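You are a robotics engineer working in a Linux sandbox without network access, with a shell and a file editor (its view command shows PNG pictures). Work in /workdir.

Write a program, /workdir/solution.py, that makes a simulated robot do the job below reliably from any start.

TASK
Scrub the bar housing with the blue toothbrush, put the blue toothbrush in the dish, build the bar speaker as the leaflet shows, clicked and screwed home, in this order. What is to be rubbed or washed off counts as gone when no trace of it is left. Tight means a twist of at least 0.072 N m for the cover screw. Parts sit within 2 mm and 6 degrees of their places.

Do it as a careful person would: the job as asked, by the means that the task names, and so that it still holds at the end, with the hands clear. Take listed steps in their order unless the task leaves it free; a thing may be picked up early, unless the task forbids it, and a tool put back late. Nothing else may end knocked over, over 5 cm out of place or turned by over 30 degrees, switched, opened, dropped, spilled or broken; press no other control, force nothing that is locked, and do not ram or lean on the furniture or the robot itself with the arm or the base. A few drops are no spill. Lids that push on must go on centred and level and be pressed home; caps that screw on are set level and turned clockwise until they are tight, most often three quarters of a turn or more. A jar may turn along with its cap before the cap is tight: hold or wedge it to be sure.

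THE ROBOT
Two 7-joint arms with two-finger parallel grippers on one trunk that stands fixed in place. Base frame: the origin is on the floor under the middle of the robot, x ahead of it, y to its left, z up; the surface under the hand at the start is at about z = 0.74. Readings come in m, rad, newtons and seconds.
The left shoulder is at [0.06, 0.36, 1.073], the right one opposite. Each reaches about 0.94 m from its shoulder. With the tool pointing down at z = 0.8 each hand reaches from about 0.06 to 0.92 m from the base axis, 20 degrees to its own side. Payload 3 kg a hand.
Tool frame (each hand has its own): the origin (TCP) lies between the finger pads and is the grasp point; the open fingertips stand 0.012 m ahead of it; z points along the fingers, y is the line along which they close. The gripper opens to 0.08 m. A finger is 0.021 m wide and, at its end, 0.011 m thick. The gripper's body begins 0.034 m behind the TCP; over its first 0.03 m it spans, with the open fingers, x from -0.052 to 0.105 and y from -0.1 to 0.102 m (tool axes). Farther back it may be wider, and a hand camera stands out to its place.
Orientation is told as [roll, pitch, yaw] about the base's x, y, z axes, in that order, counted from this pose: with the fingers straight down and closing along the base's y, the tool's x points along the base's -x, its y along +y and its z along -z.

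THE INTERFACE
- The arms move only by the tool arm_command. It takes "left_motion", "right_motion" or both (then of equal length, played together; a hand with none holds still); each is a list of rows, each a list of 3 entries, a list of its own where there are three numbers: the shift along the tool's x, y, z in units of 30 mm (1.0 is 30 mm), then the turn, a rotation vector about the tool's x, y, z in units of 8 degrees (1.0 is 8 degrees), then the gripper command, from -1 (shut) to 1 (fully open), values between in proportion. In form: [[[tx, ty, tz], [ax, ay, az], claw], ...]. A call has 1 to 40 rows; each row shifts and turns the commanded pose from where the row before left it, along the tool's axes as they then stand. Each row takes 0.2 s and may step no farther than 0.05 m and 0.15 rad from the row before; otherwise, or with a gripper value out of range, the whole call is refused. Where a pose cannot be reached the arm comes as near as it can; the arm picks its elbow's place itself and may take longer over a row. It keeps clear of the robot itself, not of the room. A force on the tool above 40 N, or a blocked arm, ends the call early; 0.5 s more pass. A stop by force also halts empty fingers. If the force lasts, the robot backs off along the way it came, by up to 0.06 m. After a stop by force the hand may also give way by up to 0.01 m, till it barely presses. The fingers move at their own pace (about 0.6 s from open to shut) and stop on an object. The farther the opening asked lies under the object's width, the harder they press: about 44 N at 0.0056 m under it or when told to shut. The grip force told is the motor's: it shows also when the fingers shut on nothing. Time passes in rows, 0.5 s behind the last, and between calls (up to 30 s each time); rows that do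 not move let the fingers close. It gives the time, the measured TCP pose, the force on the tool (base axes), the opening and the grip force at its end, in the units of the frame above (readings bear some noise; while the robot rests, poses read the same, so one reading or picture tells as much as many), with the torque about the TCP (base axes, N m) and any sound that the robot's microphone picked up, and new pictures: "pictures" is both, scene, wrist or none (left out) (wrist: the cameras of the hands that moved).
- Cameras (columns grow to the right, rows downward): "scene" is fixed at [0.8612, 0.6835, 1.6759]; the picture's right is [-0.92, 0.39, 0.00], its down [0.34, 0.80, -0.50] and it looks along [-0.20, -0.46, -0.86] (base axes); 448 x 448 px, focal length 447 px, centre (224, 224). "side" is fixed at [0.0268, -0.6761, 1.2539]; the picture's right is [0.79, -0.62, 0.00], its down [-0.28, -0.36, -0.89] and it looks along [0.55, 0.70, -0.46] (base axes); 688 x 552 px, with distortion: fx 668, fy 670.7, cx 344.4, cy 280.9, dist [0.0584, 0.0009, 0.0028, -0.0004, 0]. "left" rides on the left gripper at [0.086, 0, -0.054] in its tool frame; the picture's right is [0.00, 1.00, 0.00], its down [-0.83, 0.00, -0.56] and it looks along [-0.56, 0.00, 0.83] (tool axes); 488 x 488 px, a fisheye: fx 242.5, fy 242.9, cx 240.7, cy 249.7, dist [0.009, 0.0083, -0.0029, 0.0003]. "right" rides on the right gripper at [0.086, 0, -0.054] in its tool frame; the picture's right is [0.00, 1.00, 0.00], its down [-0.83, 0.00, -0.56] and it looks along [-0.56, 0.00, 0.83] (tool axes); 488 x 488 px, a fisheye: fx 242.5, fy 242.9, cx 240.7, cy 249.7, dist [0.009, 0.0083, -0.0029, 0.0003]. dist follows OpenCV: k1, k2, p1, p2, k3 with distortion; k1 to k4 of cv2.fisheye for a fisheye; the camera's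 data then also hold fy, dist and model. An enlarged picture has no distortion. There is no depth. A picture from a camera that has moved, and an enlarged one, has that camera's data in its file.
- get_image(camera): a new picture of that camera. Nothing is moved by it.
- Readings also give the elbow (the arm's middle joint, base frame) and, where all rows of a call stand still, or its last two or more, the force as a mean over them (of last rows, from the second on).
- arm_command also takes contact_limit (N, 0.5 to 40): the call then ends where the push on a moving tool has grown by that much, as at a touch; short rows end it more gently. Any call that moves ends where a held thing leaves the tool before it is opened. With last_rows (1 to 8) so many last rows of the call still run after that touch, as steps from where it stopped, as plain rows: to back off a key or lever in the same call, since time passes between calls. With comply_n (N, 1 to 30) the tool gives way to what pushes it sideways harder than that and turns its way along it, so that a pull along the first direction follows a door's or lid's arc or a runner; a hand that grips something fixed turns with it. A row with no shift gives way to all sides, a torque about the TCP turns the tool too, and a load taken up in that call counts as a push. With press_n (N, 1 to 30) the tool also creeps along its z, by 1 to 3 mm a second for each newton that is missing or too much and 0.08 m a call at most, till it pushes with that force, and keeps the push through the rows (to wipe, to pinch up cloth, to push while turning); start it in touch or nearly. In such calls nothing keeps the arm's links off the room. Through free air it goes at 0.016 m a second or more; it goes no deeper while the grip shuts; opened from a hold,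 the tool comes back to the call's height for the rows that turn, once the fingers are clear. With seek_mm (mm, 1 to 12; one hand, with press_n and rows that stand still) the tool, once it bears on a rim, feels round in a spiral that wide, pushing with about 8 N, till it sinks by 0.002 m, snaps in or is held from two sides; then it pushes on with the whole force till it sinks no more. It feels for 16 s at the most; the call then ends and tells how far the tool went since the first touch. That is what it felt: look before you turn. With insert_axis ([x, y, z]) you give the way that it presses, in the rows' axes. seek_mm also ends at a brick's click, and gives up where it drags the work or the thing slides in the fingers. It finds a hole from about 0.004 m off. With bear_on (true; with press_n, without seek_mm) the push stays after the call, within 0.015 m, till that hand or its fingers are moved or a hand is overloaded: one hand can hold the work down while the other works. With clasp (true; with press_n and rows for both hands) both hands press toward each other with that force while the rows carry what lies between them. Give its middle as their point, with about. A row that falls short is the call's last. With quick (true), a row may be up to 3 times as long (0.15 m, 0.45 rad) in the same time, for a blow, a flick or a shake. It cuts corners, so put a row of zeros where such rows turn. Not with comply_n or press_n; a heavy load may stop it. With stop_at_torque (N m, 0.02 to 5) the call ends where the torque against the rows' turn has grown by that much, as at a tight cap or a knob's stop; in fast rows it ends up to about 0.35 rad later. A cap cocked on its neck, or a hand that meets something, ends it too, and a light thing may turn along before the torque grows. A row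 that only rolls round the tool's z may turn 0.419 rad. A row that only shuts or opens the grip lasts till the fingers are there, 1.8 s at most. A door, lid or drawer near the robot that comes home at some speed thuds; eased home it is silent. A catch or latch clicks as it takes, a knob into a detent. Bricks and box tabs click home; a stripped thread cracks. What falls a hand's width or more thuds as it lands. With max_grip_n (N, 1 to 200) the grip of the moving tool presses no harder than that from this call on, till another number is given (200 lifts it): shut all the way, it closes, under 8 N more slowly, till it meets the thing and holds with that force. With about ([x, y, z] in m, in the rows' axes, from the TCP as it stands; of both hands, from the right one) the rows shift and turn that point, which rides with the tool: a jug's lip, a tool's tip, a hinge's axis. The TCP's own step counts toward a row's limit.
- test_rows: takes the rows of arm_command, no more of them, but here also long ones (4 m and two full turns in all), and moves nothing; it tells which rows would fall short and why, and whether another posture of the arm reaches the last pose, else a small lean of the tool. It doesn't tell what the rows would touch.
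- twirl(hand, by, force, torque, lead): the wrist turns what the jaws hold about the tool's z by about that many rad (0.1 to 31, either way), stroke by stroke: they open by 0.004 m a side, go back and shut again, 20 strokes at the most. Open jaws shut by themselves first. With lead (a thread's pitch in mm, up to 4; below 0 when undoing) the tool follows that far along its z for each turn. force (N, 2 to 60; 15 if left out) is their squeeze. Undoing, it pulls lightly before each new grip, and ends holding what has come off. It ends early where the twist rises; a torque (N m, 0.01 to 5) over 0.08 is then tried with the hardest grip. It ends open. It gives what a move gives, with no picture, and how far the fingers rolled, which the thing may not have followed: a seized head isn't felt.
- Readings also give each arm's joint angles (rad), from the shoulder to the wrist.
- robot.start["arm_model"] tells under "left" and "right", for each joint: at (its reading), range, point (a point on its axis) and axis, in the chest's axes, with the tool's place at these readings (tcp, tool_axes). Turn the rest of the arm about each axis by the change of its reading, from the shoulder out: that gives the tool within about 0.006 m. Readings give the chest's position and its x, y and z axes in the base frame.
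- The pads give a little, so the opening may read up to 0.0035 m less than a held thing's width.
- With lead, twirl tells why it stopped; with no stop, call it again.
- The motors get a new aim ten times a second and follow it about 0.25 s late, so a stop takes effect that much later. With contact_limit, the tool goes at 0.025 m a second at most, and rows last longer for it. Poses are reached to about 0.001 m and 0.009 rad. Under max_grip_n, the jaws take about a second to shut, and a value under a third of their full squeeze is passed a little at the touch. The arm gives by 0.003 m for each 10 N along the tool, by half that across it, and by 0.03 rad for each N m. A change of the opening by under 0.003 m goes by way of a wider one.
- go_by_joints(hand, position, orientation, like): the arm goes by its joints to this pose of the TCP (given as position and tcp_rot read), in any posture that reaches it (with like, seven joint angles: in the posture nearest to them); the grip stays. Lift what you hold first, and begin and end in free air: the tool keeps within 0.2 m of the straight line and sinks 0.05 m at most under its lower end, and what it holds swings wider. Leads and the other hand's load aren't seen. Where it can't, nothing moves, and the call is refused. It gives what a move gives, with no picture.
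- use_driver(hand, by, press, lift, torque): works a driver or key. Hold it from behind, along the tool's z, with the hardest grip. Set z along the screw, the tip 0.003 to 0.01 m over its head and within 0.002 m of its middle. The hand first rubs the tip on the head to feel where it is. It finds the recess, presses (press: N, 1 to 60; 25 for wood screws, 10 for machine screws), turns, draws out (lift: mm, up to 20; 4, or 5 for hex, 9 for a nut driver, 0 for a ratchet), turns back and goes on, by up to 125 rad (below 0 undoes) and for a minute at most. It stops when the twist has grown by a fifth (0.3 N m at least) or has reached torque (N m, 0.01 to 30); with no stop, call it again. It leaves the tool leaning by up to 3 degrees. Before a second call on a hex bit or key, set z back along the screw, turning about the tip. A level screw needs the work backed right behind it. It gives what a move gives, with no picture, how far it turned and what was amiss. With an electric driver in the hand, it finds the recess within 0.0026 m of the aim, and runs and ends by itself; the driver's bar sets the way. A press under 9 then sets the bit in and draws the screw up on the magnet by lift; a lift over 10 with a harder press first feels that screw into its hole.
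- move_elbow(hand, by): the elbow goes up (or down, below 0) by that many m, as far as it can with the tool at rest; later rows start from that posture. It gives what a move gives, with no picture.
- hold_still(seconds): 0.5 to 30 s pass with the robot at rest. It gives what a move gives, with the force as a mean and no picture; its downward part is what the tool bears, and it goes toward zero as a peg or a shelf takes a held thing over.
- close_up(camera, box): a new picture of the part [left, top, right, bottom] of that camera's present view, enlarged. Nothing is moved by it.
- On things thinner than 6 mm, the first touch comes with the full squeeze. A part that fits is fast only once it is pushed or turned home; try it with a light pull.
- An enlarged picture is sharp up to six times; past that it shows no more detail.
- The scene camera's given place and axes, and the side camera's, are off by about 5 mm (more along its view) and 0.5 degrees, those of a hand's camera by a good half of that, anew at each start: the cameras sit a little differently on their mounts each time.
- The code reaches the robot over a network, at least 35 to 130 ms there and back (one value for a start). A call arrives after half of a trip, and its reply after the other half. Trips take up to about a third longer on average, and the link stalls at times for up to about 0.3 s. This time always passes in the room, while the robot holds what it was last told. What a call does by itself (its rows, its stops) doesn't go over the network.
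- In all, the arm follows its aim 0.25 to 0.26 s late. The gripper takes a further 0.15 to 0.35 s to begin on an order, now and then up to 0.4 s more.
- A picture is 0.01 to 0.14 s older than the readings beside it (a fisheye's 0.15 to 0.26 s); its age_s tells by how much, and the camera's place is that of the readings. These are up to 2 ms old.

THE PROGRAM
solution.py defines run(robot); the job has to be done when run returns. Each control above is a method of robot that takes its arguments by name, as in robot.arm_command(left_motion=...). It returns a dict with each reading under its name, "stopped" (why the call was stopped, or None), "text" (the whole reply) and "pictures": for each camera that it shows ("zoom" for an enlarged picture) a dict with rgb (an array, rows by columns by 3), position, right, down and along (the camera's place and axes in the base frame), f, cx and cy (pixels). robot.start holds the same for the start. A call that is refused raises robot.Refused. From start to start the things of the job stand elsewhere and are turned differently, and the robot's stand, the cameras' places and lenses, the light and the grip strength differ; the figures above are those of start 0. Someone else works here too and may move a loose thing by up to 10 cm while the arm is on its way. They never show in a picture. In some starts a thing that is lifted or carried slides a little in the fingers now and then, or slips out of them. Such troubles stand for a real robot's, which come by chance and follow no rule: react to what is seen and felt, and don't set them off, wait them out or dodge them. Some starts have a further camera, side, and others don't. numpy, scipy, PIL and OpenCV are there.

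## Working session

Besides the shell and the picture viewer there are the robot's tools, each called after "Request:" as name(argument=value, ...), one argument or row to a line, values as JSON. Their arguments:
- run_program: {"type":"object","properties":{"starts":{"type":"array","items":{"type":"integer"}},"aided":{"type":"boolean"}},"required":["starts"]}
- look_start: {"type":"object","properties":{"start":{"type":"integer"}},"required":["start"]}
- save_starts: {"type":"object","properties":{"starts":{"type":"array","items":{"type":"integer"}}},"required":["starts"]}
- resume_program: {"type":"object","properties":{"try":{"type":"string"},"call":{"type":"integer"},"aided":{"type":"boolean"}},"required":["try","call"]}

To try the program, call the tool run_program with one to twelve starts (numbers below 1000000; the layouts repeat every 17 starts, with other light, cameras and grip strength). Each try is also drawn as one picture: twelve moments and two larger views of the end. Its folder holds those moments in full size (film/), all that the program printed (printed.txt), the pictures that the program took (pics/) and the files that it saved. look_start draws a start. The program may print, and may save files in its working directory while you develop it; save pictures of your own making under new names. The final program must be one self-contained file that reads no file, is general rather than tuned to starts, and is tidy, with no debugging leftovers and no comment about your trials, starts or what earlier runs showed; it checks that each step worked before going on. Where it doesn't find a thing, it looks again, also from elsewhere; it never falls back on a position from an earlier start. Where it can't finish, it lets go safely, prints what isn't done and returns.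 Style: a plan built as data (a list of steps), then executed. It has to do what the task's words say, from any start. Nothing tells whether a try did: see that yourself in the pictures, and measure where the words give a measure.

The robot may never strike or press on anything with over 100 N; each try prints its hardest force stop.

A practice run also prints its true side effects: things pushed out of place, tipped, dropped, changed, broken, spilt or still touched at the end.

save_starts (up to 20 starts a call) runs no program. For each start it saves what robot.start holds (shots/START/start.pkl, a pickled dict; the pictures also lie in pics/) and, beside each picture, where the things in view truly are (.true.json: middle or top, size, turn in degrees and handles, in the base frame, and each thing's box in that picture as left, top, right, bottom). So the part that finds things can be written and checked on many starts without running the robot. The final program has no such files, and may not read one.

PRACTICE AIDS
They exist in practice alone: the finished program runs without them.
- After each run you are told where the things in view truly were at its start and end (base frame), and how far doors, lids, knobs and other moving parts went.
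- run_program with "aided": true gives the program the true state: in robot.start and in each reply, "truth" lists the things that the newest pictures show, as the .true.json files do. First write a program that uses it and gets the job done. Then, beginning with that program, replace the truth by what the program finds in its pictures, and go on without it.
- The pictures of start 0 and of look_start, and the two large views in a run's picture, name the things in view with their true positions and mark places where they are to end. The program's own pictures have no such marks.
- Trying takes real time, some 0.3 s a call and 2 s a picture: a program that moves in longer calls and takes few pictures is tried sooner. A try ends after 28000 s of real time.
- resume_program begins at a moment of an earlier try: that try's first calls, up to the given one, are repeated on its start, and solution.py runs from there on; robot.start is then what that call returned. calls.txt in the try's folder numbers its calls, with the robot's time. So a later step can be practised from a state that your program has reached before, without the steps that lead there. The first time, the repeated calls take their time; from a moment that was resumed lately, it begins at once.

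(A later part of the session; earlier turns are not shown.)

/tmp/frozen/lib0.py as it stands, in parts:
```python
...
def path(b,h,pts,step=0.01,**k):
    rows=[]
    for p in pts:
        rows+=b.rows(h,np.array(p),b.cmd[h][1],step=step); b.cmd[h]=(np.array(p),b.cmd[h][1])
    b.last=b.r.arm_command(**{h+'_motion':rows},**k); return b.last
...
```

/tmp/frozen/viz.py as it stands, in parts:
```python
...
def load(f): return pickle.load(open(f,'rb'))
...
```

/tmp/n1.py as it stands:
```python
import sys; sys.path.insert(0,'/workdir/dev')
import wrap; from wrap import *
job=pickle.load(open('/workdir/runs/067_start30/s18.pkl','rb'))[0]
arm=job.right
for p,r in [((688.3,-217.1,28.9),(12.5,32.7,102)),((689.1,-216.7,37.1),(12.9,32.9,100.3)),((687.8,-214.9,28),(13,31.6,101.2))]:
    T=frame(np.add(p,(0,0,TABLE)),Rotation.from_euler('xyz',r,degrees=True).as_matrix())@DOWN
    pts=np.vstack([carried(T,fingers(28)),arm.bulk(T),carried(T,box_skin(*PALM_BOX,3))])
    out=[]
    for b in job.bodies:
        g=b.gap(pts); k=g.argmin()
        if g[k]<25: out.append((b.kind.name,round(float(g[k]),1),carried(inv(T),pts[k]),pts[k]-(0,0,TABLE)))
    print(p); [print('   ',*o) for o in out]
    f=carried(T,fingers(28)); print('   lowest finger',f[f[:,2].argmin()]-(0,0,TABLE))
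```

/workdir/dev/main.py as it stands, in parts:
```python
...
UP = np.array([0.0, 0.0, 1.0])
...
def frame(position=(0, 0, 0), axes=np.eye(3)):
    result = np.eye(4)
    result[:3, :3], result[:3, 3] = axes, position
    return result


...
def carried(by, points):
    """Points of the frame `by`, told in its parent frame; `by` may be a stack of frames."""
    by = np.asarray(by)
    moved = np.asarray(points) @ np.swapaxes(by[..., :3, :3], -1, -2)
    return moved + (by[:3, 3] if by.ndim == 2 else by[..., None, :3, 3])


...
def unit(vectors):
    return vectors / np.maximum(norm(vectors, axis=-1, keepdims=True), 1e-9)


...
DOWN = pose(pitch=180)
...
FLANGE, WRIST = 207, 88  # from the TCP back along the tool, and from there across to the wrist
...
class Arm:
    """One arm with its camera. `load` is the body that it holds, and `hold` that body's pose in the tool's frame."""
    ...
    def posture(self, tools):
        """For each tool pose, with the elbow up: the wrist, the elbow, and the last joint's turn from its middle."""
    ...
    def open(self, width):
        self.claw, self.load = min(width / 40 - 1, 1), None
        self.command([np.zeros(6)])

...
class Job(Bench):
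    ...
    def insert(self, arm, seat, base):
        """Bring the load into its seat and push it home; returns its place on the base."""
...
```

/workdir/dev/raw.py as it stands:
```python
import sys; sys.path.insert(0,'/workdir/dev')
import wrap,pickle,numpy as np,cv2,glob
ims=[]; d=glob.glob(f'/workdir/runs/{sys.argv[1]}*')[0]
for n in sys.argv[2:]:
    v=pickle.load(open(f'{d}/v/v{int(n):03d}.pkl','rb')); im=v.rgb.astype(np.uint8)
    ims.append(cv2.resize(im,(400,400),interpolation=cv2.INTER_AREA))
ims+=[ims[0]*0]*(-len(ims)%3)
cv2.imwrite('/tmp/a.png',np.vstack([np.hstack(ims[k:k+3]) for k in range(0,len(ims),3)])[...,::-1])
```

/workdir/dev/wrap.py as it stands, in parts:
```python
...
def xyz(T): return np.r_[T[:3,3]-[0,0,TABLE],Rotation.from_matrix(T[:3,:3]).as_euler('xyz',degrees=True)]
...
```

View /tmp/a.png

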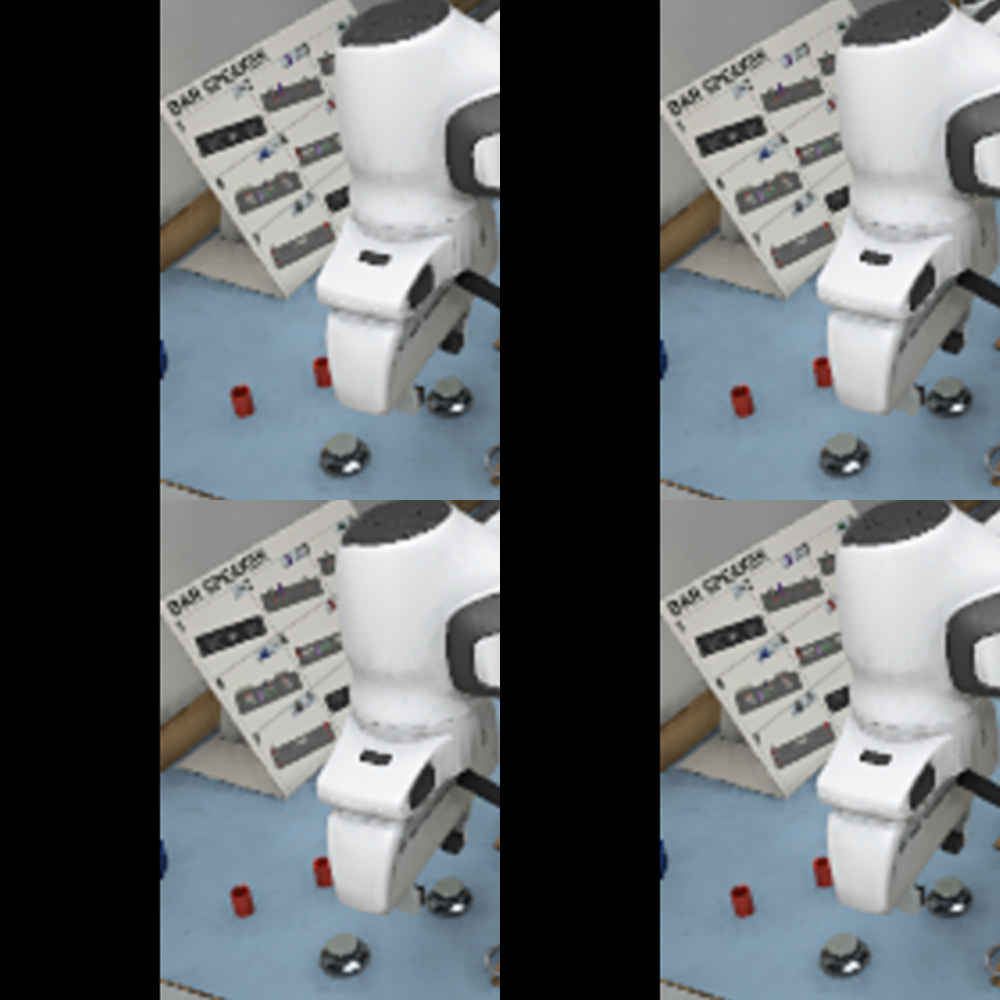

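```bash
cd /workdir; sed -i 's/^for p,r in .*/for p,r in [((685.2,-208.8,38.6),(-11.2,-10.7,-71.9)),((687.2,-215,35.3),(20.1,44.7,125.1)),((688.4,-214.2,29.6),(12.4,32.7,99.2))]:/' /tmp/n1.py; OMP_NUM_THREADS=1 python3 /tmp/n1.py;  awk '$1>=216 && $1<=231' runs/067_start30/log.txt | grep -v "hol r" | cut -c1-170; grep -v "hol r\|hol l\|pic v\| \. arm\| \. go_" runs/067_start26/log.txt | awk '/STEP 10 /{f=1} f' | cut -c1-170 | head -70
```

```text
(685.2, -208.8, 38.6)
    tool block 8.3 [-22.   34.3 -34. ] [ 728.7 -212.1   68.9]
    rubber foot 11.4 [-6.8 14.  12. ] [ 698.9 -214.1   25.6]
    cover 22.6 [ 22.  -73.1 -34. ] [ 613.8 -200.1   81.2]
   lowest finger [ 705.  -196.3   20.5]
(687.2, -215, 35.3)
    nest 22.8 [-51.  16. -61.] [ 645.8 -145.8   44.1]
    housing 19.4 [-22.   46.3 -34. ] [ 632.9 -192.9   53.8]
    tool block 13.9 [ 10.5 -32.8  -4. ] [ 720.8 -206.9   37.4]
    electric driver 16.4 [111. -18. -47.] [ 744.3 -238.7  140.4]
    dish 13.8 [  -4.4 -103.   -34. ] [ 775.5 -152.1   29.7]
    rubber foot 5.3 [ -9. -14.  12.] [ 697.4 -213.8   17.5]
    screw 17.6 [-51.  16. -42.] [ 647.7 -159.8   31.4]
    cover 12.5 [-22.   76.1 -49. ] [ 604.3 -192.1   71.1]
   lowest finger [ 707.8 -209.9   14.7]
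(688.4, -214.2, 29.6)
    housing 21.2 [-22.   57.2 -34. ] [ 633.5 -179.4   56. ]
    tool block 5.2 [ 10.5 -39.  -10.7] [ 729.5 -215.4   37. ]
    electric driver 12.6 [111. -18. -47.] [ 727.  -279.6  124.9]
    dish 11.0 [ -22. -103.  -34.] [ 791.  -172.8   27. ]
    rubber foot 4.9 [ -6.8 -14.   12. ] [ 699.7 -214.7   13.6]
    cover 4.6 [-22.  97. -34.] [ 594.4 -181.1   63.2]
   lowest finger [ 710.7 -212.3   10.3]
 216  441 1054    . arm r 9 [ 657.6 -172.2   93.5] [ -0.1  24.3 119.8] F [ 0.6 -1.1  0. ] o28.0 q17,33,5 
 218  443 1056   pic v050 right
 218  443 1063   search rubber foot | [ 685.4 -227.1    2.1   43.6   -0.   176.9] e0.61 c0.95 q0.53 v050
 218  443 1066   grasp rubber foot right [ -1.4   5.   22.2   0.  -10.  -75. ] open 28 cost 20.8
 219  450 1071    . arm r 1 [ 657.5 -172.4   93.2] [ -0.1  24.3 119.8] F [0.3 0.1 0.1] o28.0 q17,33,5 
 220  452 1073    . arm r 7 [ 687.  -214.3  152.7] [ 12.1  32.3 104.3] F [-0.8  0.1  0.1] o28.0 q19,38,2 
 221  457 1077    . arm r 19 conta=6 [ 688.  -215.7   61. ] [ 12.1  32.4 104.3] F [0.2 0.8 0.1] o28.0 q19,47,2 
 223  458 1080   pic v051 right
 223  458 1081   fit rubber foot [ 684.8 -226.8    2.2   44.6   -0.4  172. ] d [-0.6  0.3  0.1 -1.   0.5 -4.9] e0.52 c0.93 o0.90 n1385  v050 v051
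 223  458 1083   grasp rubber foot right [  1.8   0.4  24.7  10.   30.  120. ] open 28 cost 23.8
 224  462 1086    . arm r 1 [ 688.1 -216.    61.3] [ 12.1  32.3 104.3] F [0.2 1.  0.1] o28.0 q19,47,2 
 225  468 1091    . arm r 28 [ 685.2 -209.4   88.8] [-11.4 -10.1 -72.1] F [ 1.   0.3 -0.1] o28.0 q30,42,-17 
 226  470 1092    . arm r 6 conta=6 [ 685.6 -210.    60.2] [-11.4 -10.1 -72. ] F [-0.5 -0.2  0.6] o28.0 q30,45,-16 
 228  472 1095   pic v052 right
 228  472 1098   fit rubber foot [ 684.8 -226.9    2.6   45.3   -0.5  172.2] d [ 0.  -0.1  0.4 -0.7  0.1  0.2] e0.56 c0.94 o0.90 n2436  v050 v051 v052
 229  474 1100    . arm r 1 [ 686.1 -209.7   50.6] [-11.4 -10.6 -72. ] F [-0.1 -0.1  0.9] o28.0 q30,46,-17 
 230  476 1102    . arm r 7 conta=4 [ 685.2 -208.8   38.6] [-11.2 -10.7 -71.9] F [-1.3  1.4  1.2] o28.0 q30,47,-16 TOUCH
 231  477 1103    . arm r 1 [ 685.4 -210.1   68.2] [-11.4 -10.5 -72. ] F [ 1.1 -0.9 -0.1] o28.0 q30,44,-17 
 231  477 1103 SETBACK a finger met something beside the rubber foot
 125  272  817 STEP 10 fit the blue plug
 130  287  839   search blue plug | [974.5 463.5   5.9  40.5  89.9 -91.7] e0.34 c0.97 q0.30 | [946.6 463.   10.7  88.6   0.3 117.4] e0.30 c0.93 q0.26 v032
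 130  287  840   grasp blue plug left none
 130  287  841   grasp blue plug right none
 133  301  854   grasp blue plug left none
 133  301  854   grasp blue plug right none
 142  318  874   fit tool block [ 719.8 -265.4    0.     0.    -0.    -0.1] d [-0.3 -0.3  0.  -0.   0.  -0. ] e0.48 c0.94 o1.00 n1705  v034 v035
 142  318  874   fit electric driver [ 720.1 -222.8    6.2   -0.1   -0.4   -0. ] d [ 0.2  0.6  0.2 -0.1 -0.4  0.1] e0.76 c0.85 o1.00 n1830  v034 v035
 142  318  875   grasp electric driver right [  0.   0. 191.   0.  -0.  90.] open 51 cost 2.4
 147  327  885   fit electric driver [ 720.5 -222.6    6.5   -0.1   -0.6   -0.3] d [ 0.4  0.2  0.3  0.  -0.2 -0.3] e0.77 c0.77 o0.88 n3048  v034 v035 v036
 152  334  893   grasp blue plug left none
 152  334  893   grasp blue plug right none
 156  342  907   fit electric driver [ 720.6 -223.    76.4    0.1   -0.3   -0.7] d [-0.4  1.  -0.   0.2  0.  -0.4] e0.76 c0.62 o1.00 n1176  v037
 156  342  907   fit tool block [ 720.1 -264.5    0.     0.    -0.    -0.1] d [0.3 0.9 0.  0.  0.  0. ] e0.78 c0.94 o1.00 n745  v037
 169  390  979   search blue plug | [942.5 506.3   5.8  -3.2  89.4 -20.3] e0.36 c0.97 q0.24 | [955.6 530.1   5.9   3.9  89.6 -37. ] e0.34 c0.98 q0.23 | [968.7 495.4   0. 
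 172  400  999   search blue plug | [ 965.8  476.2    5.9   -4.5   89.7 -162. ] e0.27 c0.97 q0.20 v039
 206  466 1082   search blue plug | [ 731.5 -159.5    0.1    0.    -0.2   81.3] e0.61 c0.72 q0.41 | [949.  464.9   5.9   8.   89.9  36.1] e0.30 c0.97 q0.21 | [952.8 522.3
 209  485 1104   search blue plug | [ 730.8 -160.3    0.    -0.     0.1  -99. ] e0.82 c0.78 q0.64 | [ 745.4 -168.6    0.     0.6   -0.2   50.7] e0.17 c0.48 q0.07 v050
 209  485 1108   grasp blue plug right none
 209  485 1109   grasp blue plug left none
 212  501 1124   grasp blue plug right none
 212  501 1126   grasp blue plug left none
 218  517 1141   fit tool block [ 719.6 -265.4    0.     0.    -0.    -0.1] d [-0.6 -0.9  0.  -0.   0.  -0.1] e0.46 c0.98 o1.00 n1685  v052 v053
 218  517 1142   fit electric driver [ 719.9 -223.     6.1   -1.    -0.3    0.9] d [ 0.2  0.4  0.1 -1.  -0.3  1. ] e0.75 c0.85 o1.00 n1820  v052 v053
 218  517 1142   grasp electric driver right [ -0.  -0. 191.   0.  -0. -90.] open 51 cost 6.6
 223  527 1154   fit electric driver [ 720.1 -223.4    6.2   -1.    -0.3    0.2] d [ 0.2 -0.4  0.1 -0.  -0.  -0.7] e0.71 c0.78 o0.88 n3089  v052 v053 v054
 227  534 1164   grasp blue plug right none
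 227  534 1165   grasp blue plug left none
 233  552 1196   fit electric driver [ 748.8 -167.2   27.3   -1.2    1.2   44.2] d [-0.1  0.9  0.5  0.2  0.2 -0.4] e0.78 c0.56 o1.00 n2220  v055 v056
 240  565 1221   search blue plug | [ 699.2 -152.4   -0.     0.    -0.   -98.2] e0.79 c0.79 q0.64 | [ 711.2 -128.6   10.9   89.7    0.    -7.8] e0.25 c0.11 q0.05 v057
 240  565 1226   grasp blue plug right [ -2.5   0.   26.3   0.   51.  180. ] open 27 cost 34.2
 246  586 1252   fit electric driver [ 693.2 -164.4   20.6    0.9    0.2   90.6] d [-2.9 -0.7 -6.3 -0.2  0.7  0.3] e0.78 c0.59 o1.00 n2958  v058 v059
 253  596 1271   search blue plug | [ 702.5 -125.9    6.   175.9   89.8 -105.6] e0.68 c0.99 q0.61 v060
 253  596 1272   grasp blue plug right none
 253  596 1273   grasp blue plug left none
 259  612 1293   fit electric driver [ 702.3 -133.5   26.6    0.    -0.    45.1] d [ 0.2  0.2 -0.   0.1 -0.  -0. ] e0.74 c0.59 o1.00 n2791  v061 v062
 266  622 1313   search blue plug | [ 703.  -124.5    6.   175.4   89.8 -106.2] e0.73 c0.98 q0.65 v063
 266  622 1315   grasp blue plug right none
 266  622 1316   grasp blue plug left none
 272  640 1338   fit electric driver [ 704.8 -131.5   28.6    0.3    0.    44.8] d [-0.  -0.3 -0.1 -0.1  0.   0.2] e0.73 c0.58 o1.00 n2855  v064 v065
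 279  650 1357   search blue plug | [ 705.6  -94.4    6.1 -166.2   89.5  -77.2] e0.66 c0.99 q0.58 v066
 279  650 1359   grasp blue plug right none
 279  650 1359   grasp blue plug left [-11.6  -1.   23.9 175.   90.    0. ] open 32 cost 33.9
 285  666 1383   fit electric driver [ 703.9 -103.4   25.6    0.1    0.2   44.6] d [ 0.2  0.2 -0.   0.1 -0.  -0. ] e0.76 c0.58 o1.00 n2779  v067 v068
 292  676 1408   search blue plug | [707.4 -65.2   5.9 -19.1  89.6  73.4] e0.63 c0.98 q0.56 v069
 292  676 1409   grasp blue plug right [-11.6  -1.   20.9   5.  -90.    0. ] open 32 cost 31.5
 298  694 1439   fit electric driver [705.7 -72.2  28.8   0.2   0.3  45.3] d [-0.2 -0.1 -0.  -0.   0.1  0.3] e0.77 c0.60 o1.00 n2833  v070 v071
 305  705 1468   search blue plug | [ 708.1  -35.1    6.1 -172.6   89.4  -79.5] e0.62 c0.99 q0.55 v072
 305  705 1469   grasp blue plug right [ -8.    0.    9.7  90.    0.  -90. ] open 29 cost 22.3
 309  718 1486   fit electric driver [ 719.4 -226.4   71.8   -1.1    0.1    0.7] d [ 0.  -3.8 -4.3 -1.1 -0.  -0.2] e0.73 c0.57 o0.70 n1219  v073
 309  718 1486   fit tool block [ 719.9 -264.6    0.     0.    -0.    -0.2] d [ 0.3  0.8  0.   0.   0.  -0. ] e0.67 c0.98 o1.00 n1105  v073
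 318  754 1564   grasp blue plug right none
 318  754 1566   grasp blue plug left none
 321  765 1580   grasp blue plug right [ -8.    0.    9.7  90.    0.  -90. ] open 29 cost 28.4
 325  773 1592   fit blue plug [ 708.4  -35.3    6.4  142.2   88.5 -125.9] d [ 0.4 -0.2  0.3 -0.6  1.  -1.2] e0.66 c0.98 o0.90 n1746  v072 v075
 334  789 1617   fit blue plug [ 539.4 -483.2   22.3    7.    84.2  172.3] d [-0.4  0.8 -0.9  0.9  5.7  0.2] e0.66 c0.91 o1.00 n542  v076
 341  802 1640   search blue plug | [ 542.  -483.9    6.2 -180.    88.5  -15.6] e0.73 c0.99 q0.65 | [ 525.5 -495.2   22.1   90.    -0.   163.9] e0.41 c0.97 q0.30 v077
 341  802 1645   grasp blue plug right none
 341  802 1646   grasp blue plug left none
 344  814 1660   grasp blue plug right [  -8.5    0.    15.9 -180.    90.     0. ] open 32 cost 7.4
 348  819 1669   fit blue plug [ 541.7 -483.8    6.    62.1   89.6 -133.5] d [-0.3  0.1 -0.2  0.1  1.7  0. ] e0.74 c0.98 o0.90 n2059  v077 v079
 357  832 1687   fit blue plug [ 525.7 -415.7   22.   -14.6   89.8  165. ] d [ 0.7  0.4  0.1  0.1  0.1 -0.3] e0.75 c0.87 o1.00 n746  v080
 364  842 1705   search blue plug | [ 499.2 -414.1    5.9   -7.9   89.8   -8.5] e0.65 c0.97 q0.57 v081
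 364  842 1706   grasp blue plug right [-10.2   0.   22.8   0.   62.  180. ] open 32 cost 32.6
 368  854 1721   fit blue plug [ 524.1 -415.1    6.2   73.9   89.7 -106.1] d [  24.9   -1.     0.3    0.2   -0.5 -179.5] e0.62 c0.93 o0.90 n1961  v081 v082
 368  854 1723   grasp blue plug right [-10.2   0.   22.8   0.   62.  180. ] open 32 cost 37.4
 372  866 1738   fit blue plug [ 524.1 -415.1    6.1 -141.5   89.9   36.1] d [ 0.  -0.1 -0.   0.3 -0.1 -2.3] e0.66 c0.94 o0.90 n3243  v081 v082 v083
 374  869 1743 SETBACK the right arm did not get through: out of reach
 378  877 1758   search blue plug | [ 498.8 -414.4    5.9   -0.5   89.4   -0.6] e0.67 c0.99 q0.59 | [ 511.8 -429.8   22.5   90.1   -0.   179. ] e0.37 c0.97 q0.25 v084
 378  877 1760   grasp blue plug right [-10.2   0.   22.8   0.   62.  180. ] open 32 cost 37.0
```

```bash
cd /workdir; awk '$1>=340' runs/067_start26/log.txt | grep -v "hol r\|hol l\|pic v"  | cut -c1-250 | head -64; grep "search blue" runs/067_start26/log.txt | head -1 | cut -c1-500; python3 dev/raw.py 067_start26 32 50 57 60 81 82
```

```text
 341  802 1640   search blue plug | [ 542.  -483.9    6.2 -180.    88.5  -15.6] e0.73 c0.99 q0.65 | [ 525.5 -495.2   22.1   90.    -0.   163.9] e0.41 c0.97 q0.30 v077
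 341  802 1645   grasp blue plug right none
 341  802 1646   grasp blue plug left none
 342  812 1656    . arm r 3 [ 571.4 -413.   153.2] [-0.3 23.8 -0.2] F [-0.9 -0.7  0.5] o21.7 q-1,21,-5 
 344  814 1660   grasp blue plug right [  -8.5    0.    15.9 -180.    90.     0. ] open 32 cost 7.4
 345  816 1662    . arm r 1 [ 571.5 -413.3  153. ] [-0.2 23.9 -0.2] F [-0.4  0.3  0.5] o31.9 q-1,21,-5 
 346  818 1664    . arm r 6 [ 526.4 -480.5   52.3] [  0.2  -1.8 -15.8] F [ 0.1  0.1 -0.2] o31.9 q-8,21,-6 
 348  819 1669   fit blue plug [ 541.7 -483.8    6.    62.1   89.6 -133.5] d [-0.3  0.1 -0.2  0.1  1.7  0. ] e0.74 c0.98 o0.90 n2059  v077 v079
 349  821 1671    . arm r 1 [ 526.  -479.4   44.3] [ -0.5  -0.2 -15.8] F [-1.   0.1  0.1] o31.9 q-7,23,-6 
 350  823 1673    . arm r 6 conta=4 [ 526.9 -481.3   12.7] [ -0.5  -0.2 -15.8] F [-0.5  0.3  0.3] o31.9 q-8,28,-5 
 351  824 1674    . arm r 1 [ 526.5 -480.4   14.6] [ -0.5  -0.3 -15.7] F [ 0.  -0.3  0.2] o31.9 q-8,28,-5 
 352  825 1675    . arm r 1 [ 526.6 -480.4   14.6] [ -0.5  -0.3 -15.7] F [ 0.2 -0.6 -0.3] o20.8 q-8,28,-5 
 354  828 1680    . arm r 6 [ 512.2 -417.1   54.6] [ 0.  -0.4 -0.1] F [ 0.2  0.5 -0.1] o20.8 q-4,19,-3 
 355  830 1683    . arm r 6 conta=6 [ 509.5 -416.1   30.4] [ 0.  -0.4 -0.1] F [ 0.3  0.7 -0.8] o20.8 q-5,23,-2 
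 357  832 1687   fit blue plug [ 525.7 -415.7   22.   -14.6   89.8  165. ] d [ 0.7  0.4  0.1  0.1  0.1 -0.3] e0.75 c0.87 o1.00 n746  v080
 358  834 1691    . arm r 10 conta=3 [ 508.7 -414.8   14.4] [-0.5 -0.6  0.4] F [-0.1  0.9 -0.2] o20.8 q-4,25,-2 TOUCH
 360  837 1695    . arm r 1 [ 508.8 -414.8   14.4] [-0.5 -0.6  0.4] F [-0.5 -1.   0.2] o23.7 q-4,25,-2 
 361  838 1696    . arm r 2 [ 507.  -413.8   64.2] [-0.5 -0.6  0.4] F [ 0.8  0.1 -1. ] o23.7 q-3,16,-3 
 362  840 1699    . arm r 6 [ 573.7 -414.9   93.5] [ 0.1 23.9  0. ] F [ 0.1 -0.9 -0.1] o23.7 q-1,28,-4 
 364  842 1705   search blue plug | [ 499.2 -414.1    5.9   -7.9   89.8   -8.5] e0.65 c0.97 q0.57 v081
 364  842 1706   grasp blue plug right [-10.2   0.   22.8   0.   62.  180. ] open 32 cost 32.6
 365  847 1711    . arm r 1 [ 573.8 -414.9   93.5] [ 0.1 23.8  0. ] F [0.4 0.1 0.8] o31.8 q-1,28,-4 
 366  852 1716    . arm r 24 [ 523.1 -415.3   54.2] [ -0.1 -27.5 179.3] F [ 0.3 -0.7  0. ] o31.8 q-31,31,25 
 368  854 1721   fit blue plug [ 524.1 -415.1    6.2   73.9   89.7 -106.1] d [  24.9   -1.     0.3    0.2   -0.5 -179.5] e0.62 c0.93 o0.90 n1961  v081 v082
 368  854 1723   grasp blue plug right [-10.2   0.   22.8   0.   62.  180. ] open 32 cost 37.4
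 369  858 1726    . arm r 1 [ 523.1 -415.2   54.1] [ -0.1 -27.5 179.2] F [ 0.2 -0.4  0.4] o31.8 q-31,31,25 
 370  864 1733    . arm r 27 [ 501.3 -415.9   56.8] [  0.1 -28.   -0.2] F [0.  0.3 0. ] o31.8 q-34,27,27 
 372  866 1738   fit blue plug [ 524.1 -415.1    6.1 -141.5   89.9   36.1] d [ 0.  -0.1 -0.   0.3 -0.1 -2.3] e0.66 c0.94 o0.90 n3243  v081 v082 v083
 373  868 1741    . arm r 1 [ 502. -413.   48.] [  0.1 -28.1  -2.5] F [ 0.   0.7 -0.4] o31.8 q-30,29,24 
 374  869 1743    . arm r 7 conta=4 [ 501.7 -413.2   40.8] [  0.1 -28.1  -2.4] F [-0.1  0.  -0.4] o31.8 q-21,29,14  right hand out of reach, approached as far as the arm can: row 3 (row 3: joint 6 at its end (1 is at the shoulder); short by 0.007 m a
 374  869 1743 SETBACK the right arm did not get through: out of reach
 375  874 1748    . arm r 20 [ 543.3 -366.1   92. ] [ 0.3 24.  59.9] F [ 0.7 -0.4  0. ] o31.8 q48,27,-43 
 376  876 1750    . go_ r 0 [ 543.1 -365.8   92.1] [ 0.4 24.1 59.8] F [ 0.7 -0.8 -0.5] o31.8 q19,21,-15 
 378  877 1758   search blue plug | [ 498.8 -414.4    5.9   -0.5   89.4   -0.6] e0.67 c0.99 q0.59 | [ 511.8 -429.8   22.5   90.1   -0.   179. ] e0.37 c0.97 q0.25 v084
 378  877 1760   grasp blue plug right [-10.2   0.   22.8   0.   62.  180. ] open 32 cost 37.0
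 379  884 1765    . arm r 1 [ 543.5 -365.9   92.1] [ 0.4 24.1 59.8] F [ 0.   1.1 -0.7] o31.8 q19,21,-15 
 380  888 1772    . arm r 17 [ 522.8 -414.7   56.8] [ -0.1 -27.5 179.9] F [-0.2  0.6  0.2] o31.8 q-16,28,10 
 382  890 1778   fit blue plug [ 523.8 -415.2    6.     1.3   89.7 -179.2] d [ 24.9  -0.8   0.2  -0.4   0.  179.6] e0.65 c0.92 o0.90 n1982  v084 v085
 382  890 1780   grasp blue plug right [-10.2   0.   22.8   0.   62.  180. ] open 32 cost 42.0
 383  894 1784    . arm r 1 [ 522.8 -414.5   56.9] [  0.  -27.5 179.8] F [ 0.4  0.5 -0.1] o31.8 q-16,28,10 
 384  900 1791    . arm r 24 [ 500.9 -414.8   56.3] [  0.  -27.9  -0.3] F [1.1 0.1 0.6] o31.8 q-47,32,43 
 386  901 1796   fit blue plug [ 524.3 -415.2    6.4   73.8   89.6 -108.6] d [ 0.5 -0.   0.3 -0.4 -0.1 -2. ] e0.68 c0.94 o0.90 n3279  v084 v085 v086
 387  904 1799    . arm r 1 [ 501.  -414.3   47.2] [ -0.3 -28.1  -2. ] F [ 0.5  0.3 -1.2] o31.8 q-30,29,24 
 388  905 1800    . arm r 7 conta=4 [ 501.6 -414.4   39.5] [ -0.4 -28.   -1.9] F [ 0.6 -0.2 -0.2] o31.8 q-19,29,10  right hand out of reach, approached as far as the arm can: row 3 (row 3: joint 6 at its end (1 is at the shoulder); short by 0.006 m a
 388  905 1800 SETBACK the right arm did not get through: out of reach
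 389  910 1806    . arm r 20 [ 543.6 -464.7   91.8] [ -0.3  24.1 -60.1] F [0.3 0.  0.3] o31.8 q-42,25,25 
 391  912 1813   search blue plug | [ 499.4 -414.6    5.9    1.6   89.2    1.2] e0.66 c0.97 q0.58 | [ 512.  -399.5   22.1   90.     0.     1.1] e0.33 c0.97 q0.24 v087
 391  912 1815   grasp blue plug right [-10.2   0.   22.8   0.   62.  180. ] open 32 cost 36.5
 392  918 1820    . arm r 1 [ 543.5 -464.8   91.9] [ -0.2  24.1 -60.1] F [-0.6  0.4  0.4] o31.8 q-42,25,25 
 393  925 1828    . arm r 31 [ 521.8 -414.5   56.4] [ -0.2 -27.4 179.4] F [-0.9 -0.9  0.3] o31.8 q-61,48,56 
 395  926 1833   fit blue plug [ 524.4 -415.1    6.3  -87.7   89.9   91. ] d [ 25.   -0.5   0.4  -1.3  -0.1 179. ] e0.69 c0.94 o0.90 n1991  v087 v088
 395  926 1835   grasp blue plug right [-10.2   0.   22.8   0.   62.  180. ] open 32 cost 42.2
 396  930 1839    . arm r 1 [ 521.9 -414.5   56.5] [ -0.2 -27.4 179.2] F [ 0.1  0.1 -1. ] o31.8 q-61,48,56 
 397  931 1840    . arm r 1 [ 521.  -414.3   84.4] [ -0.2 -27.4 179.2] F [-0.3 -0.8  0.4] o31.8 q-64,45,60 
 398  934 1843    . go_ r 0 [ 520.6 -414.6   84.1] [ -0.3 -27.3 179.1] F [0.3 0.3 1. ] o31.8 q-16,24,10 
 399  939 1849    . arm r 24 [ 501.6 -413.4   57.5] [  0.2 -28.1  -1.5] F [-0.9  0.  -0.5] o31.8 q-45,32,41 
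 401  940 1855   fit blue plug [ 524.4 -415.1    6.3  -91.9   89.6   85. ] d [ 0.  -0.  -0.   0.3 -0.  -1.7] e0.67 c0.94 o0.90 n3275  v087 v088 v089
 402  943 1857    . arm r 1 [ 501.8 -413.6   47. ] [  0.3 -28.   -3. ] F [-0.8  0.  -0.1] o31.8 q-32,30,27 
 403  944 1859    . arm r 7 conta=4 [ 502.3 -414.6   37.6] [  0.3 -27.9  -3. ] F [-0.4 -0.9 -0.7] o31.8 q-17,29,9  right hand out of reach, approached as far as the arm can: row 3 (row 3: joint 6 at its end (1 is at the shoulder); short by 0.003 m an
 403  944 1859 SETBACK the right arm did not get through: out of reach
 404  952 1867    . arm r 34 [ 487.7 -366.9   91.5] [  0.2  23.8 120. ] F [ 0.8 -0.7 -1.3] o31.8 q30,28,-14 
 406  954 1876   search blue plug | [ 524.3 -414.9    6.1  158.7   88.8  -21.6] e0.65 c0.99 q0.52 v090
 406  954 1881   grasp blue plug right none
 406  954 1881   grasp blue plug left none
  64  134  517   search blue plug | [957.2 451.1   6.  -45.9  90.  -11.7] e0.29 c0.99 q0.19 | [ 967.4  506.6    6.  -165.1   90.   -18.4] e0.24 c0.97 q0.16 | [ 954.   471.5    0.     0.    -0.  -147.7] e0.18 c0.99 q0.13 | [942.9 507.5  -0.   -0.1  -0.1 -26. ] e0.24 c0.49 q0.11 | [ 947.   487.7    0.    -0.    -0.1 -146.6] e0.16 c0.95 q0.11 v013
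```

View /tmp/a.png

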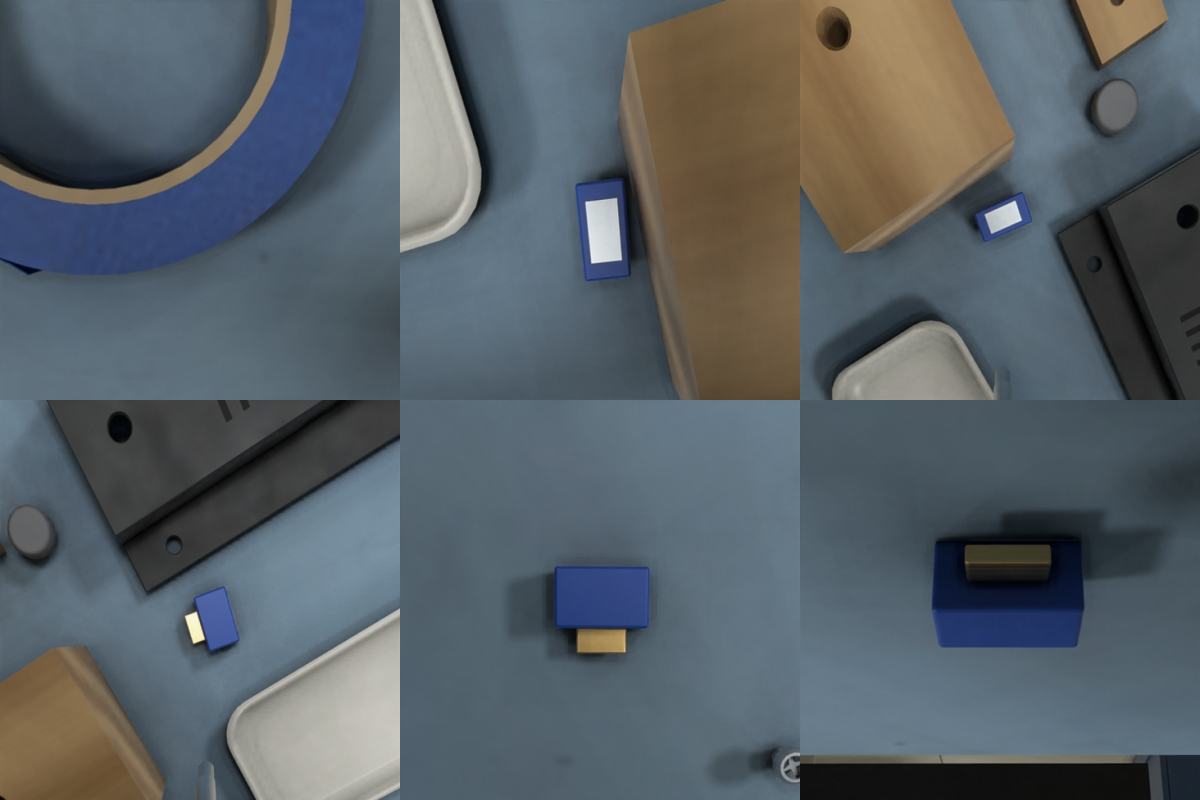

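```bash
cd /workdir; cat > /tmp/j6.py <<'E'
import sys; sys.path.insert(0,'/workdir/dev')
import wrap; from wrap import *
st=pickle.load(open('/workdir/shots/9/start.pkl','rb'))
m=st['arm_model']['right']; print({k:np.round(v,3).tolist() for k,v in m.items() if k in('at','range')})
class R: start=st
arm=Arm(R,'right')
def fk(q):
    T=np.eye(4); pts=[]
    for k in range(7):
        p=1000*np.array(m['point'][k]); a=np.array(m['axis'][k]); pts.append(carried(T,p))
        T=T@frame(p)@frame((0,0,0),Rotation.from_rotvec(a*(q[k]-m['at'][k])).as_matrix())@frame(-p)
    C=frame(1000*np.array(st['chest position']),np.transpose(st['chest axes']))
    return C@T@frame(1000*np.array(m['tcp']),np.transpose(m['tool_axes'])),carried(C,np.array(pts))
np.set_printoptions(precision=2)
print(fk(m['at'])[0],arm.tool)
for q2,q4 in [(0.4,2.2),(0.4,2.5),(0.8,1.5)]:
  for q6 in (m['range'][5][0],-.3,0,.5,1,1.5,2,m['range'][5][1]):
    q=[0,q2,0,q4,0,q6,0.3]; T,pts=fk(q); w,e,_=arm.posture(T)
    fa=unit(T[:3,3]-FLANGE*T[:3,2]-e); side=np.cross(UP,unit((T[:3,3]-arm.shoulder)*(1,1,0)))
    print(q2,q4,round(q6,2),xyz(T@DOWN),'wrist err',np.round(norm(w-pts[5])),'elbow err',np.round(norm(e-pts[3])),'ang %.0f'%np.degrees(np.arctan2(np.cross(fa,T[:3,2])@side,fa@T[:3,2])))
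T=frame((501.7,-413.2,780.8),Rotation.from_euler('xyz',(0,-28,-2.4),degrees=True).as_matrix())@DOWN
w,e,_=arm.posture(T); fa=unit(T[:3,3]-FLANGE*T[:3,2]-e); side=np.cross(UP,unit((T[:3,3]-arm.shoulder)*(1,1,0))); print(np.degrees(np.arctan2(np.cross(fa,T[:3,2])@side,fa@T[:3,2])))
E
OMP_NUM_THREADS=1 python3 /tmp/j6.py; grep -h "out of reach" runs/0[4-6]*/log.txt | grep -o "\. arm.\{70\}\|joint . at its end\|row [0-9]*: [a-z ]*" | cut -c1-80 | head -40
```

```text
{'at': [0.099, 0.193, 0.087, 2.002, -0.02, 0.948, 0.197], 'range': [[-2.862, 2.862], [-1.728, 1.728], [-2.862, 2.862], [0.105, 3.037], [-2.862, 2.862], [-0.576, 3.124], [-3.648, 2.077]]}
[[  -1.      0.     -0.    639.45]
 [   0.      1.      0.   -253.23]
 [   0.      0.     -1.   1003.4 ]
 [   0.      0.      0.      1.  ]] [[  -1.     0.     0.   639.5]
 [   0.     1.     0.  -253.3]
 [  -0.     0.    -1.  1003.5]
 [   0.     0.     0.     1. ]]
0.4 2.2 -0.58 [ 752.21 -360.1   293.9    31.24  -59.19  -35.24] wrist err 176.0 elbow err 25.0 ang -8
0.4 2.2 -0.3 [ 740.57 -360.1   233.13   18.3   -45.43  -24.91] wrist err 0.0 elbow err 1.0 ang 8
0.4 2.2 0 [ 709.69 -360.1   173.41   10.08  -29.5   -19.85] wrist err 0.0 elbow err 1.0 ang 24
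0.4 2.2 0.5 [ 624.1  -360.09  102.26    0.7    -2.27  -17.21] wrist err 0.0 elbow err 1.0 ang 49
0.4 2.2 1 [ 514.88 -360.08   80.86   -8.3    25.01  -19.04] wrist err 0.0 elbow err 1.0 ang 73
0.4 2.2 1.5 [ 408.77 -360.07  114.44  -22.82   51.42  -28.29] wrist err 0.0 elbow err 1.0 ang 97
0.4 2.2 2 [ 331.76 -360.06  194.78  -69.11   71.68  -70.09] wrist err 0.0 elbow err 1.0 ang 120
0.4 2.2 3.12 [ 343.21 -360.06  434.25 -169.53   30.44 -159.96] wrist err 0.0 elbow err 1.0 ang 178
0.4 2.5 -0.58 [ 642.09 -360.09  161.44   17.49  -44.18  -24.34] wrist err 176.0 elbow err 24.0 ang -7
0.4 2.5 -0.3 [ 613.01 -360.09  106.82   10.08  -29.5   -19.85] wrist err 0.0 elbow err 1.0 ang 8
0.4 2.5 0 [ 565.87 -360.09   58.9     4.16  -13.21  -17.67] wrist err 0.0 elbow err 1.0 ang 24
0.4 2.5 0.5 [ 463.08 -360.08   16.22   -4.47   14.13  -17.75] wrist err 0.0 elbow err 1.0 ang 49
0.4 2.5 1 [ 352.41 -360.07   28.05  -15.64   41.08  -23.08] wrist err 0.0 elbow err 1.0 ang 73
0.4 2.5 1.5 [ 260.97 -360.06   91.49  -42.46   65.39  -45.2 ] wrist err 0.0 elbow err 1.0 ang 97
0.4 2.5 2 [ 211.13 -360.05  191.   -122.73   69.81 -121.11] wrist err 0.0 elbow err 1.0 ang 120
0.4 2.5 3.12 [ 292.85 -360.05  416.39 -175.52   14.16 -162.26] wrist err 0.0 elbow err 1.0 ang 178
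0.8 1.5 -0.58 [ 903.38 -360.13  355.03   62.4   -70.76  -63.74] wrist err 176.0 elbow err 39.0 ang -12
0.8 1.5 -0.3 [ 910.22 -360.13  293.54   32.85  -60.31  -36.63] wrist err 0.0 elbow err 0.0 ang 8
0.8 1.5 0 [ 898.37 -360.12  227.36   18.3   -45.43  -24.91] wrist err 0.0 elbow err 0.0 ang 24
0.8 1.5 0.5 [ 837.63 -360.11  134.1     6.    -18.66  -18.18] wrist err 0.0 elbow err 0.0 ang 49
0.8 1.5 1 [ 739.62 -360.1    81.38   -2.7     8.67  -17.4 ] wrist err 0.0 elbow err 0.0 ang 73
0.8 1.5 1.5 [ 628.33 -360.09   82.1   -12.87   35.77  -21.36] wrist err 0.0 elbow err 0.0 ang 97
0.8 1.5 2 [ 531.   -360.08  136.09  -34.04   61.08  -37.67] wrist err 0.0 elbow err 0.0 ang 120
0.8 1.5 3.12 [ 471.18 -360.07  368.25 -161.1    46.33 -154.67] wrist err 0.0 elbow err 0.0 ang 178
-6.0586981216916795
. arm r 15 [ 812.9 -358.2  165.8] [  -8.9   -1.8 -141.2] F [-0.5 -0.6  0.3]
row 10: joint 
. arm r 6 [ 812.8 -357.   165.3] [  -8.9   -1.7 -141.2] F [ 0.8 -0.6 -0.1] 
row 1: joint 
. arm r 9 [ 812.5 -357.1  166.5] [  -8.9   -1.7 -141.2] F [-0.3 -0.8  0.1] 
row 4: joint 
. arm r 6 [ 812.5 -357.1  166.5] [  -8.9   -1.7 -141.2] F [-0.1 -0.5 -0.1] 
row 1: joint 
. arm r 6 [ 812.5 -357.1  166.5] [  -8.9   -1.7 -141.2] F [0.3 1.3 0.2] o27
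row 1: joint 
. arm r 5 [603.6 224.2 241.4] [  2.    4.1 -89.8] F [ 0.9 -0.9 -3.8] o41.8 
row 4: joint 
. arm r 5 conta=6 [603.6 225.2 231.4] [  2.3   3.1 -90.3] F [ 0.6  0.5 -3.6
row 3: joint 
. arm l 7 [415.6 -83.5 109.1] [ -0.2   7.1 -90.2] F [0.6 0.1 0.5] o18.0  le
row 4: joint 
. arm l 6 conta=6 [ 414.1 -110.7   88.7] [ -0.1  -0.2 -90.1] F [-0.2 -1.1 -
row 4: joint 
. arm l 25 [ 416.7 -109.2  101.1] [  0.1   0.1 -90.1] F [0.1 0.8 0.2] o21.7
row 24: joint 
. arm l 25 [ 415.6 -108.8  102.2] [  0.2  -0.1 -89.3] F [ 0.3 -0.6  0. ] o2
row 24: joint 
. arm l 6 conta=6 [ 413.  -110.2   99.6] [ -0.3  -0.1 -90.3] F [ 0.3  0.  -
row 1: joint 
. arm l 6 conta=6 [ 409.1 -110.    99.9] [  0.2  -0.3 -90.5] F [ 0.2  0.1 -
row 1: joint 
. arm l 11 [415.6 -16.3  99.6] [ -0.1  23.8 -89.9] F [0.4 0.7 0.2] o59.5  l
row 7: joint 
. arm l 9 [692.   84.3 284.8] [   0.    24.3 -103.4] F [-0.6  0.2 -0.4] o59
row 8: joint 
. arm l 11 [696.   90.5 285.9] [  0.9  21.4 -95.6] F [-0.3  0.   0. ] o59.5
row 9: joint 
. arm l 7 [510.5 -16.5 149.3] [-0.3 78.6 -0.7] F [ 0.5 -0.8  0. ] o12.4 q21
row 6: the arm is stretched
. arm l 7 [508.4 -14.6 149.8] [-4.5 81.2 -4.1] F [-0.3 -0.3  0.1] o11.9 q20
row 5: the arm is stretched
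. arm r 17 [ 863.9 -336.1  279.1] [   0.2    3.5 -179.7] F [ 0.7 -0.8 -3.2]
row 2: the arm is stretched
. arm l 36 press=2 [496.1 -86.9  70.9] [-0.4 64.7 -0.2] F [-0.6 -1.1 -0.6] 
row 1: the arm is stretched
```

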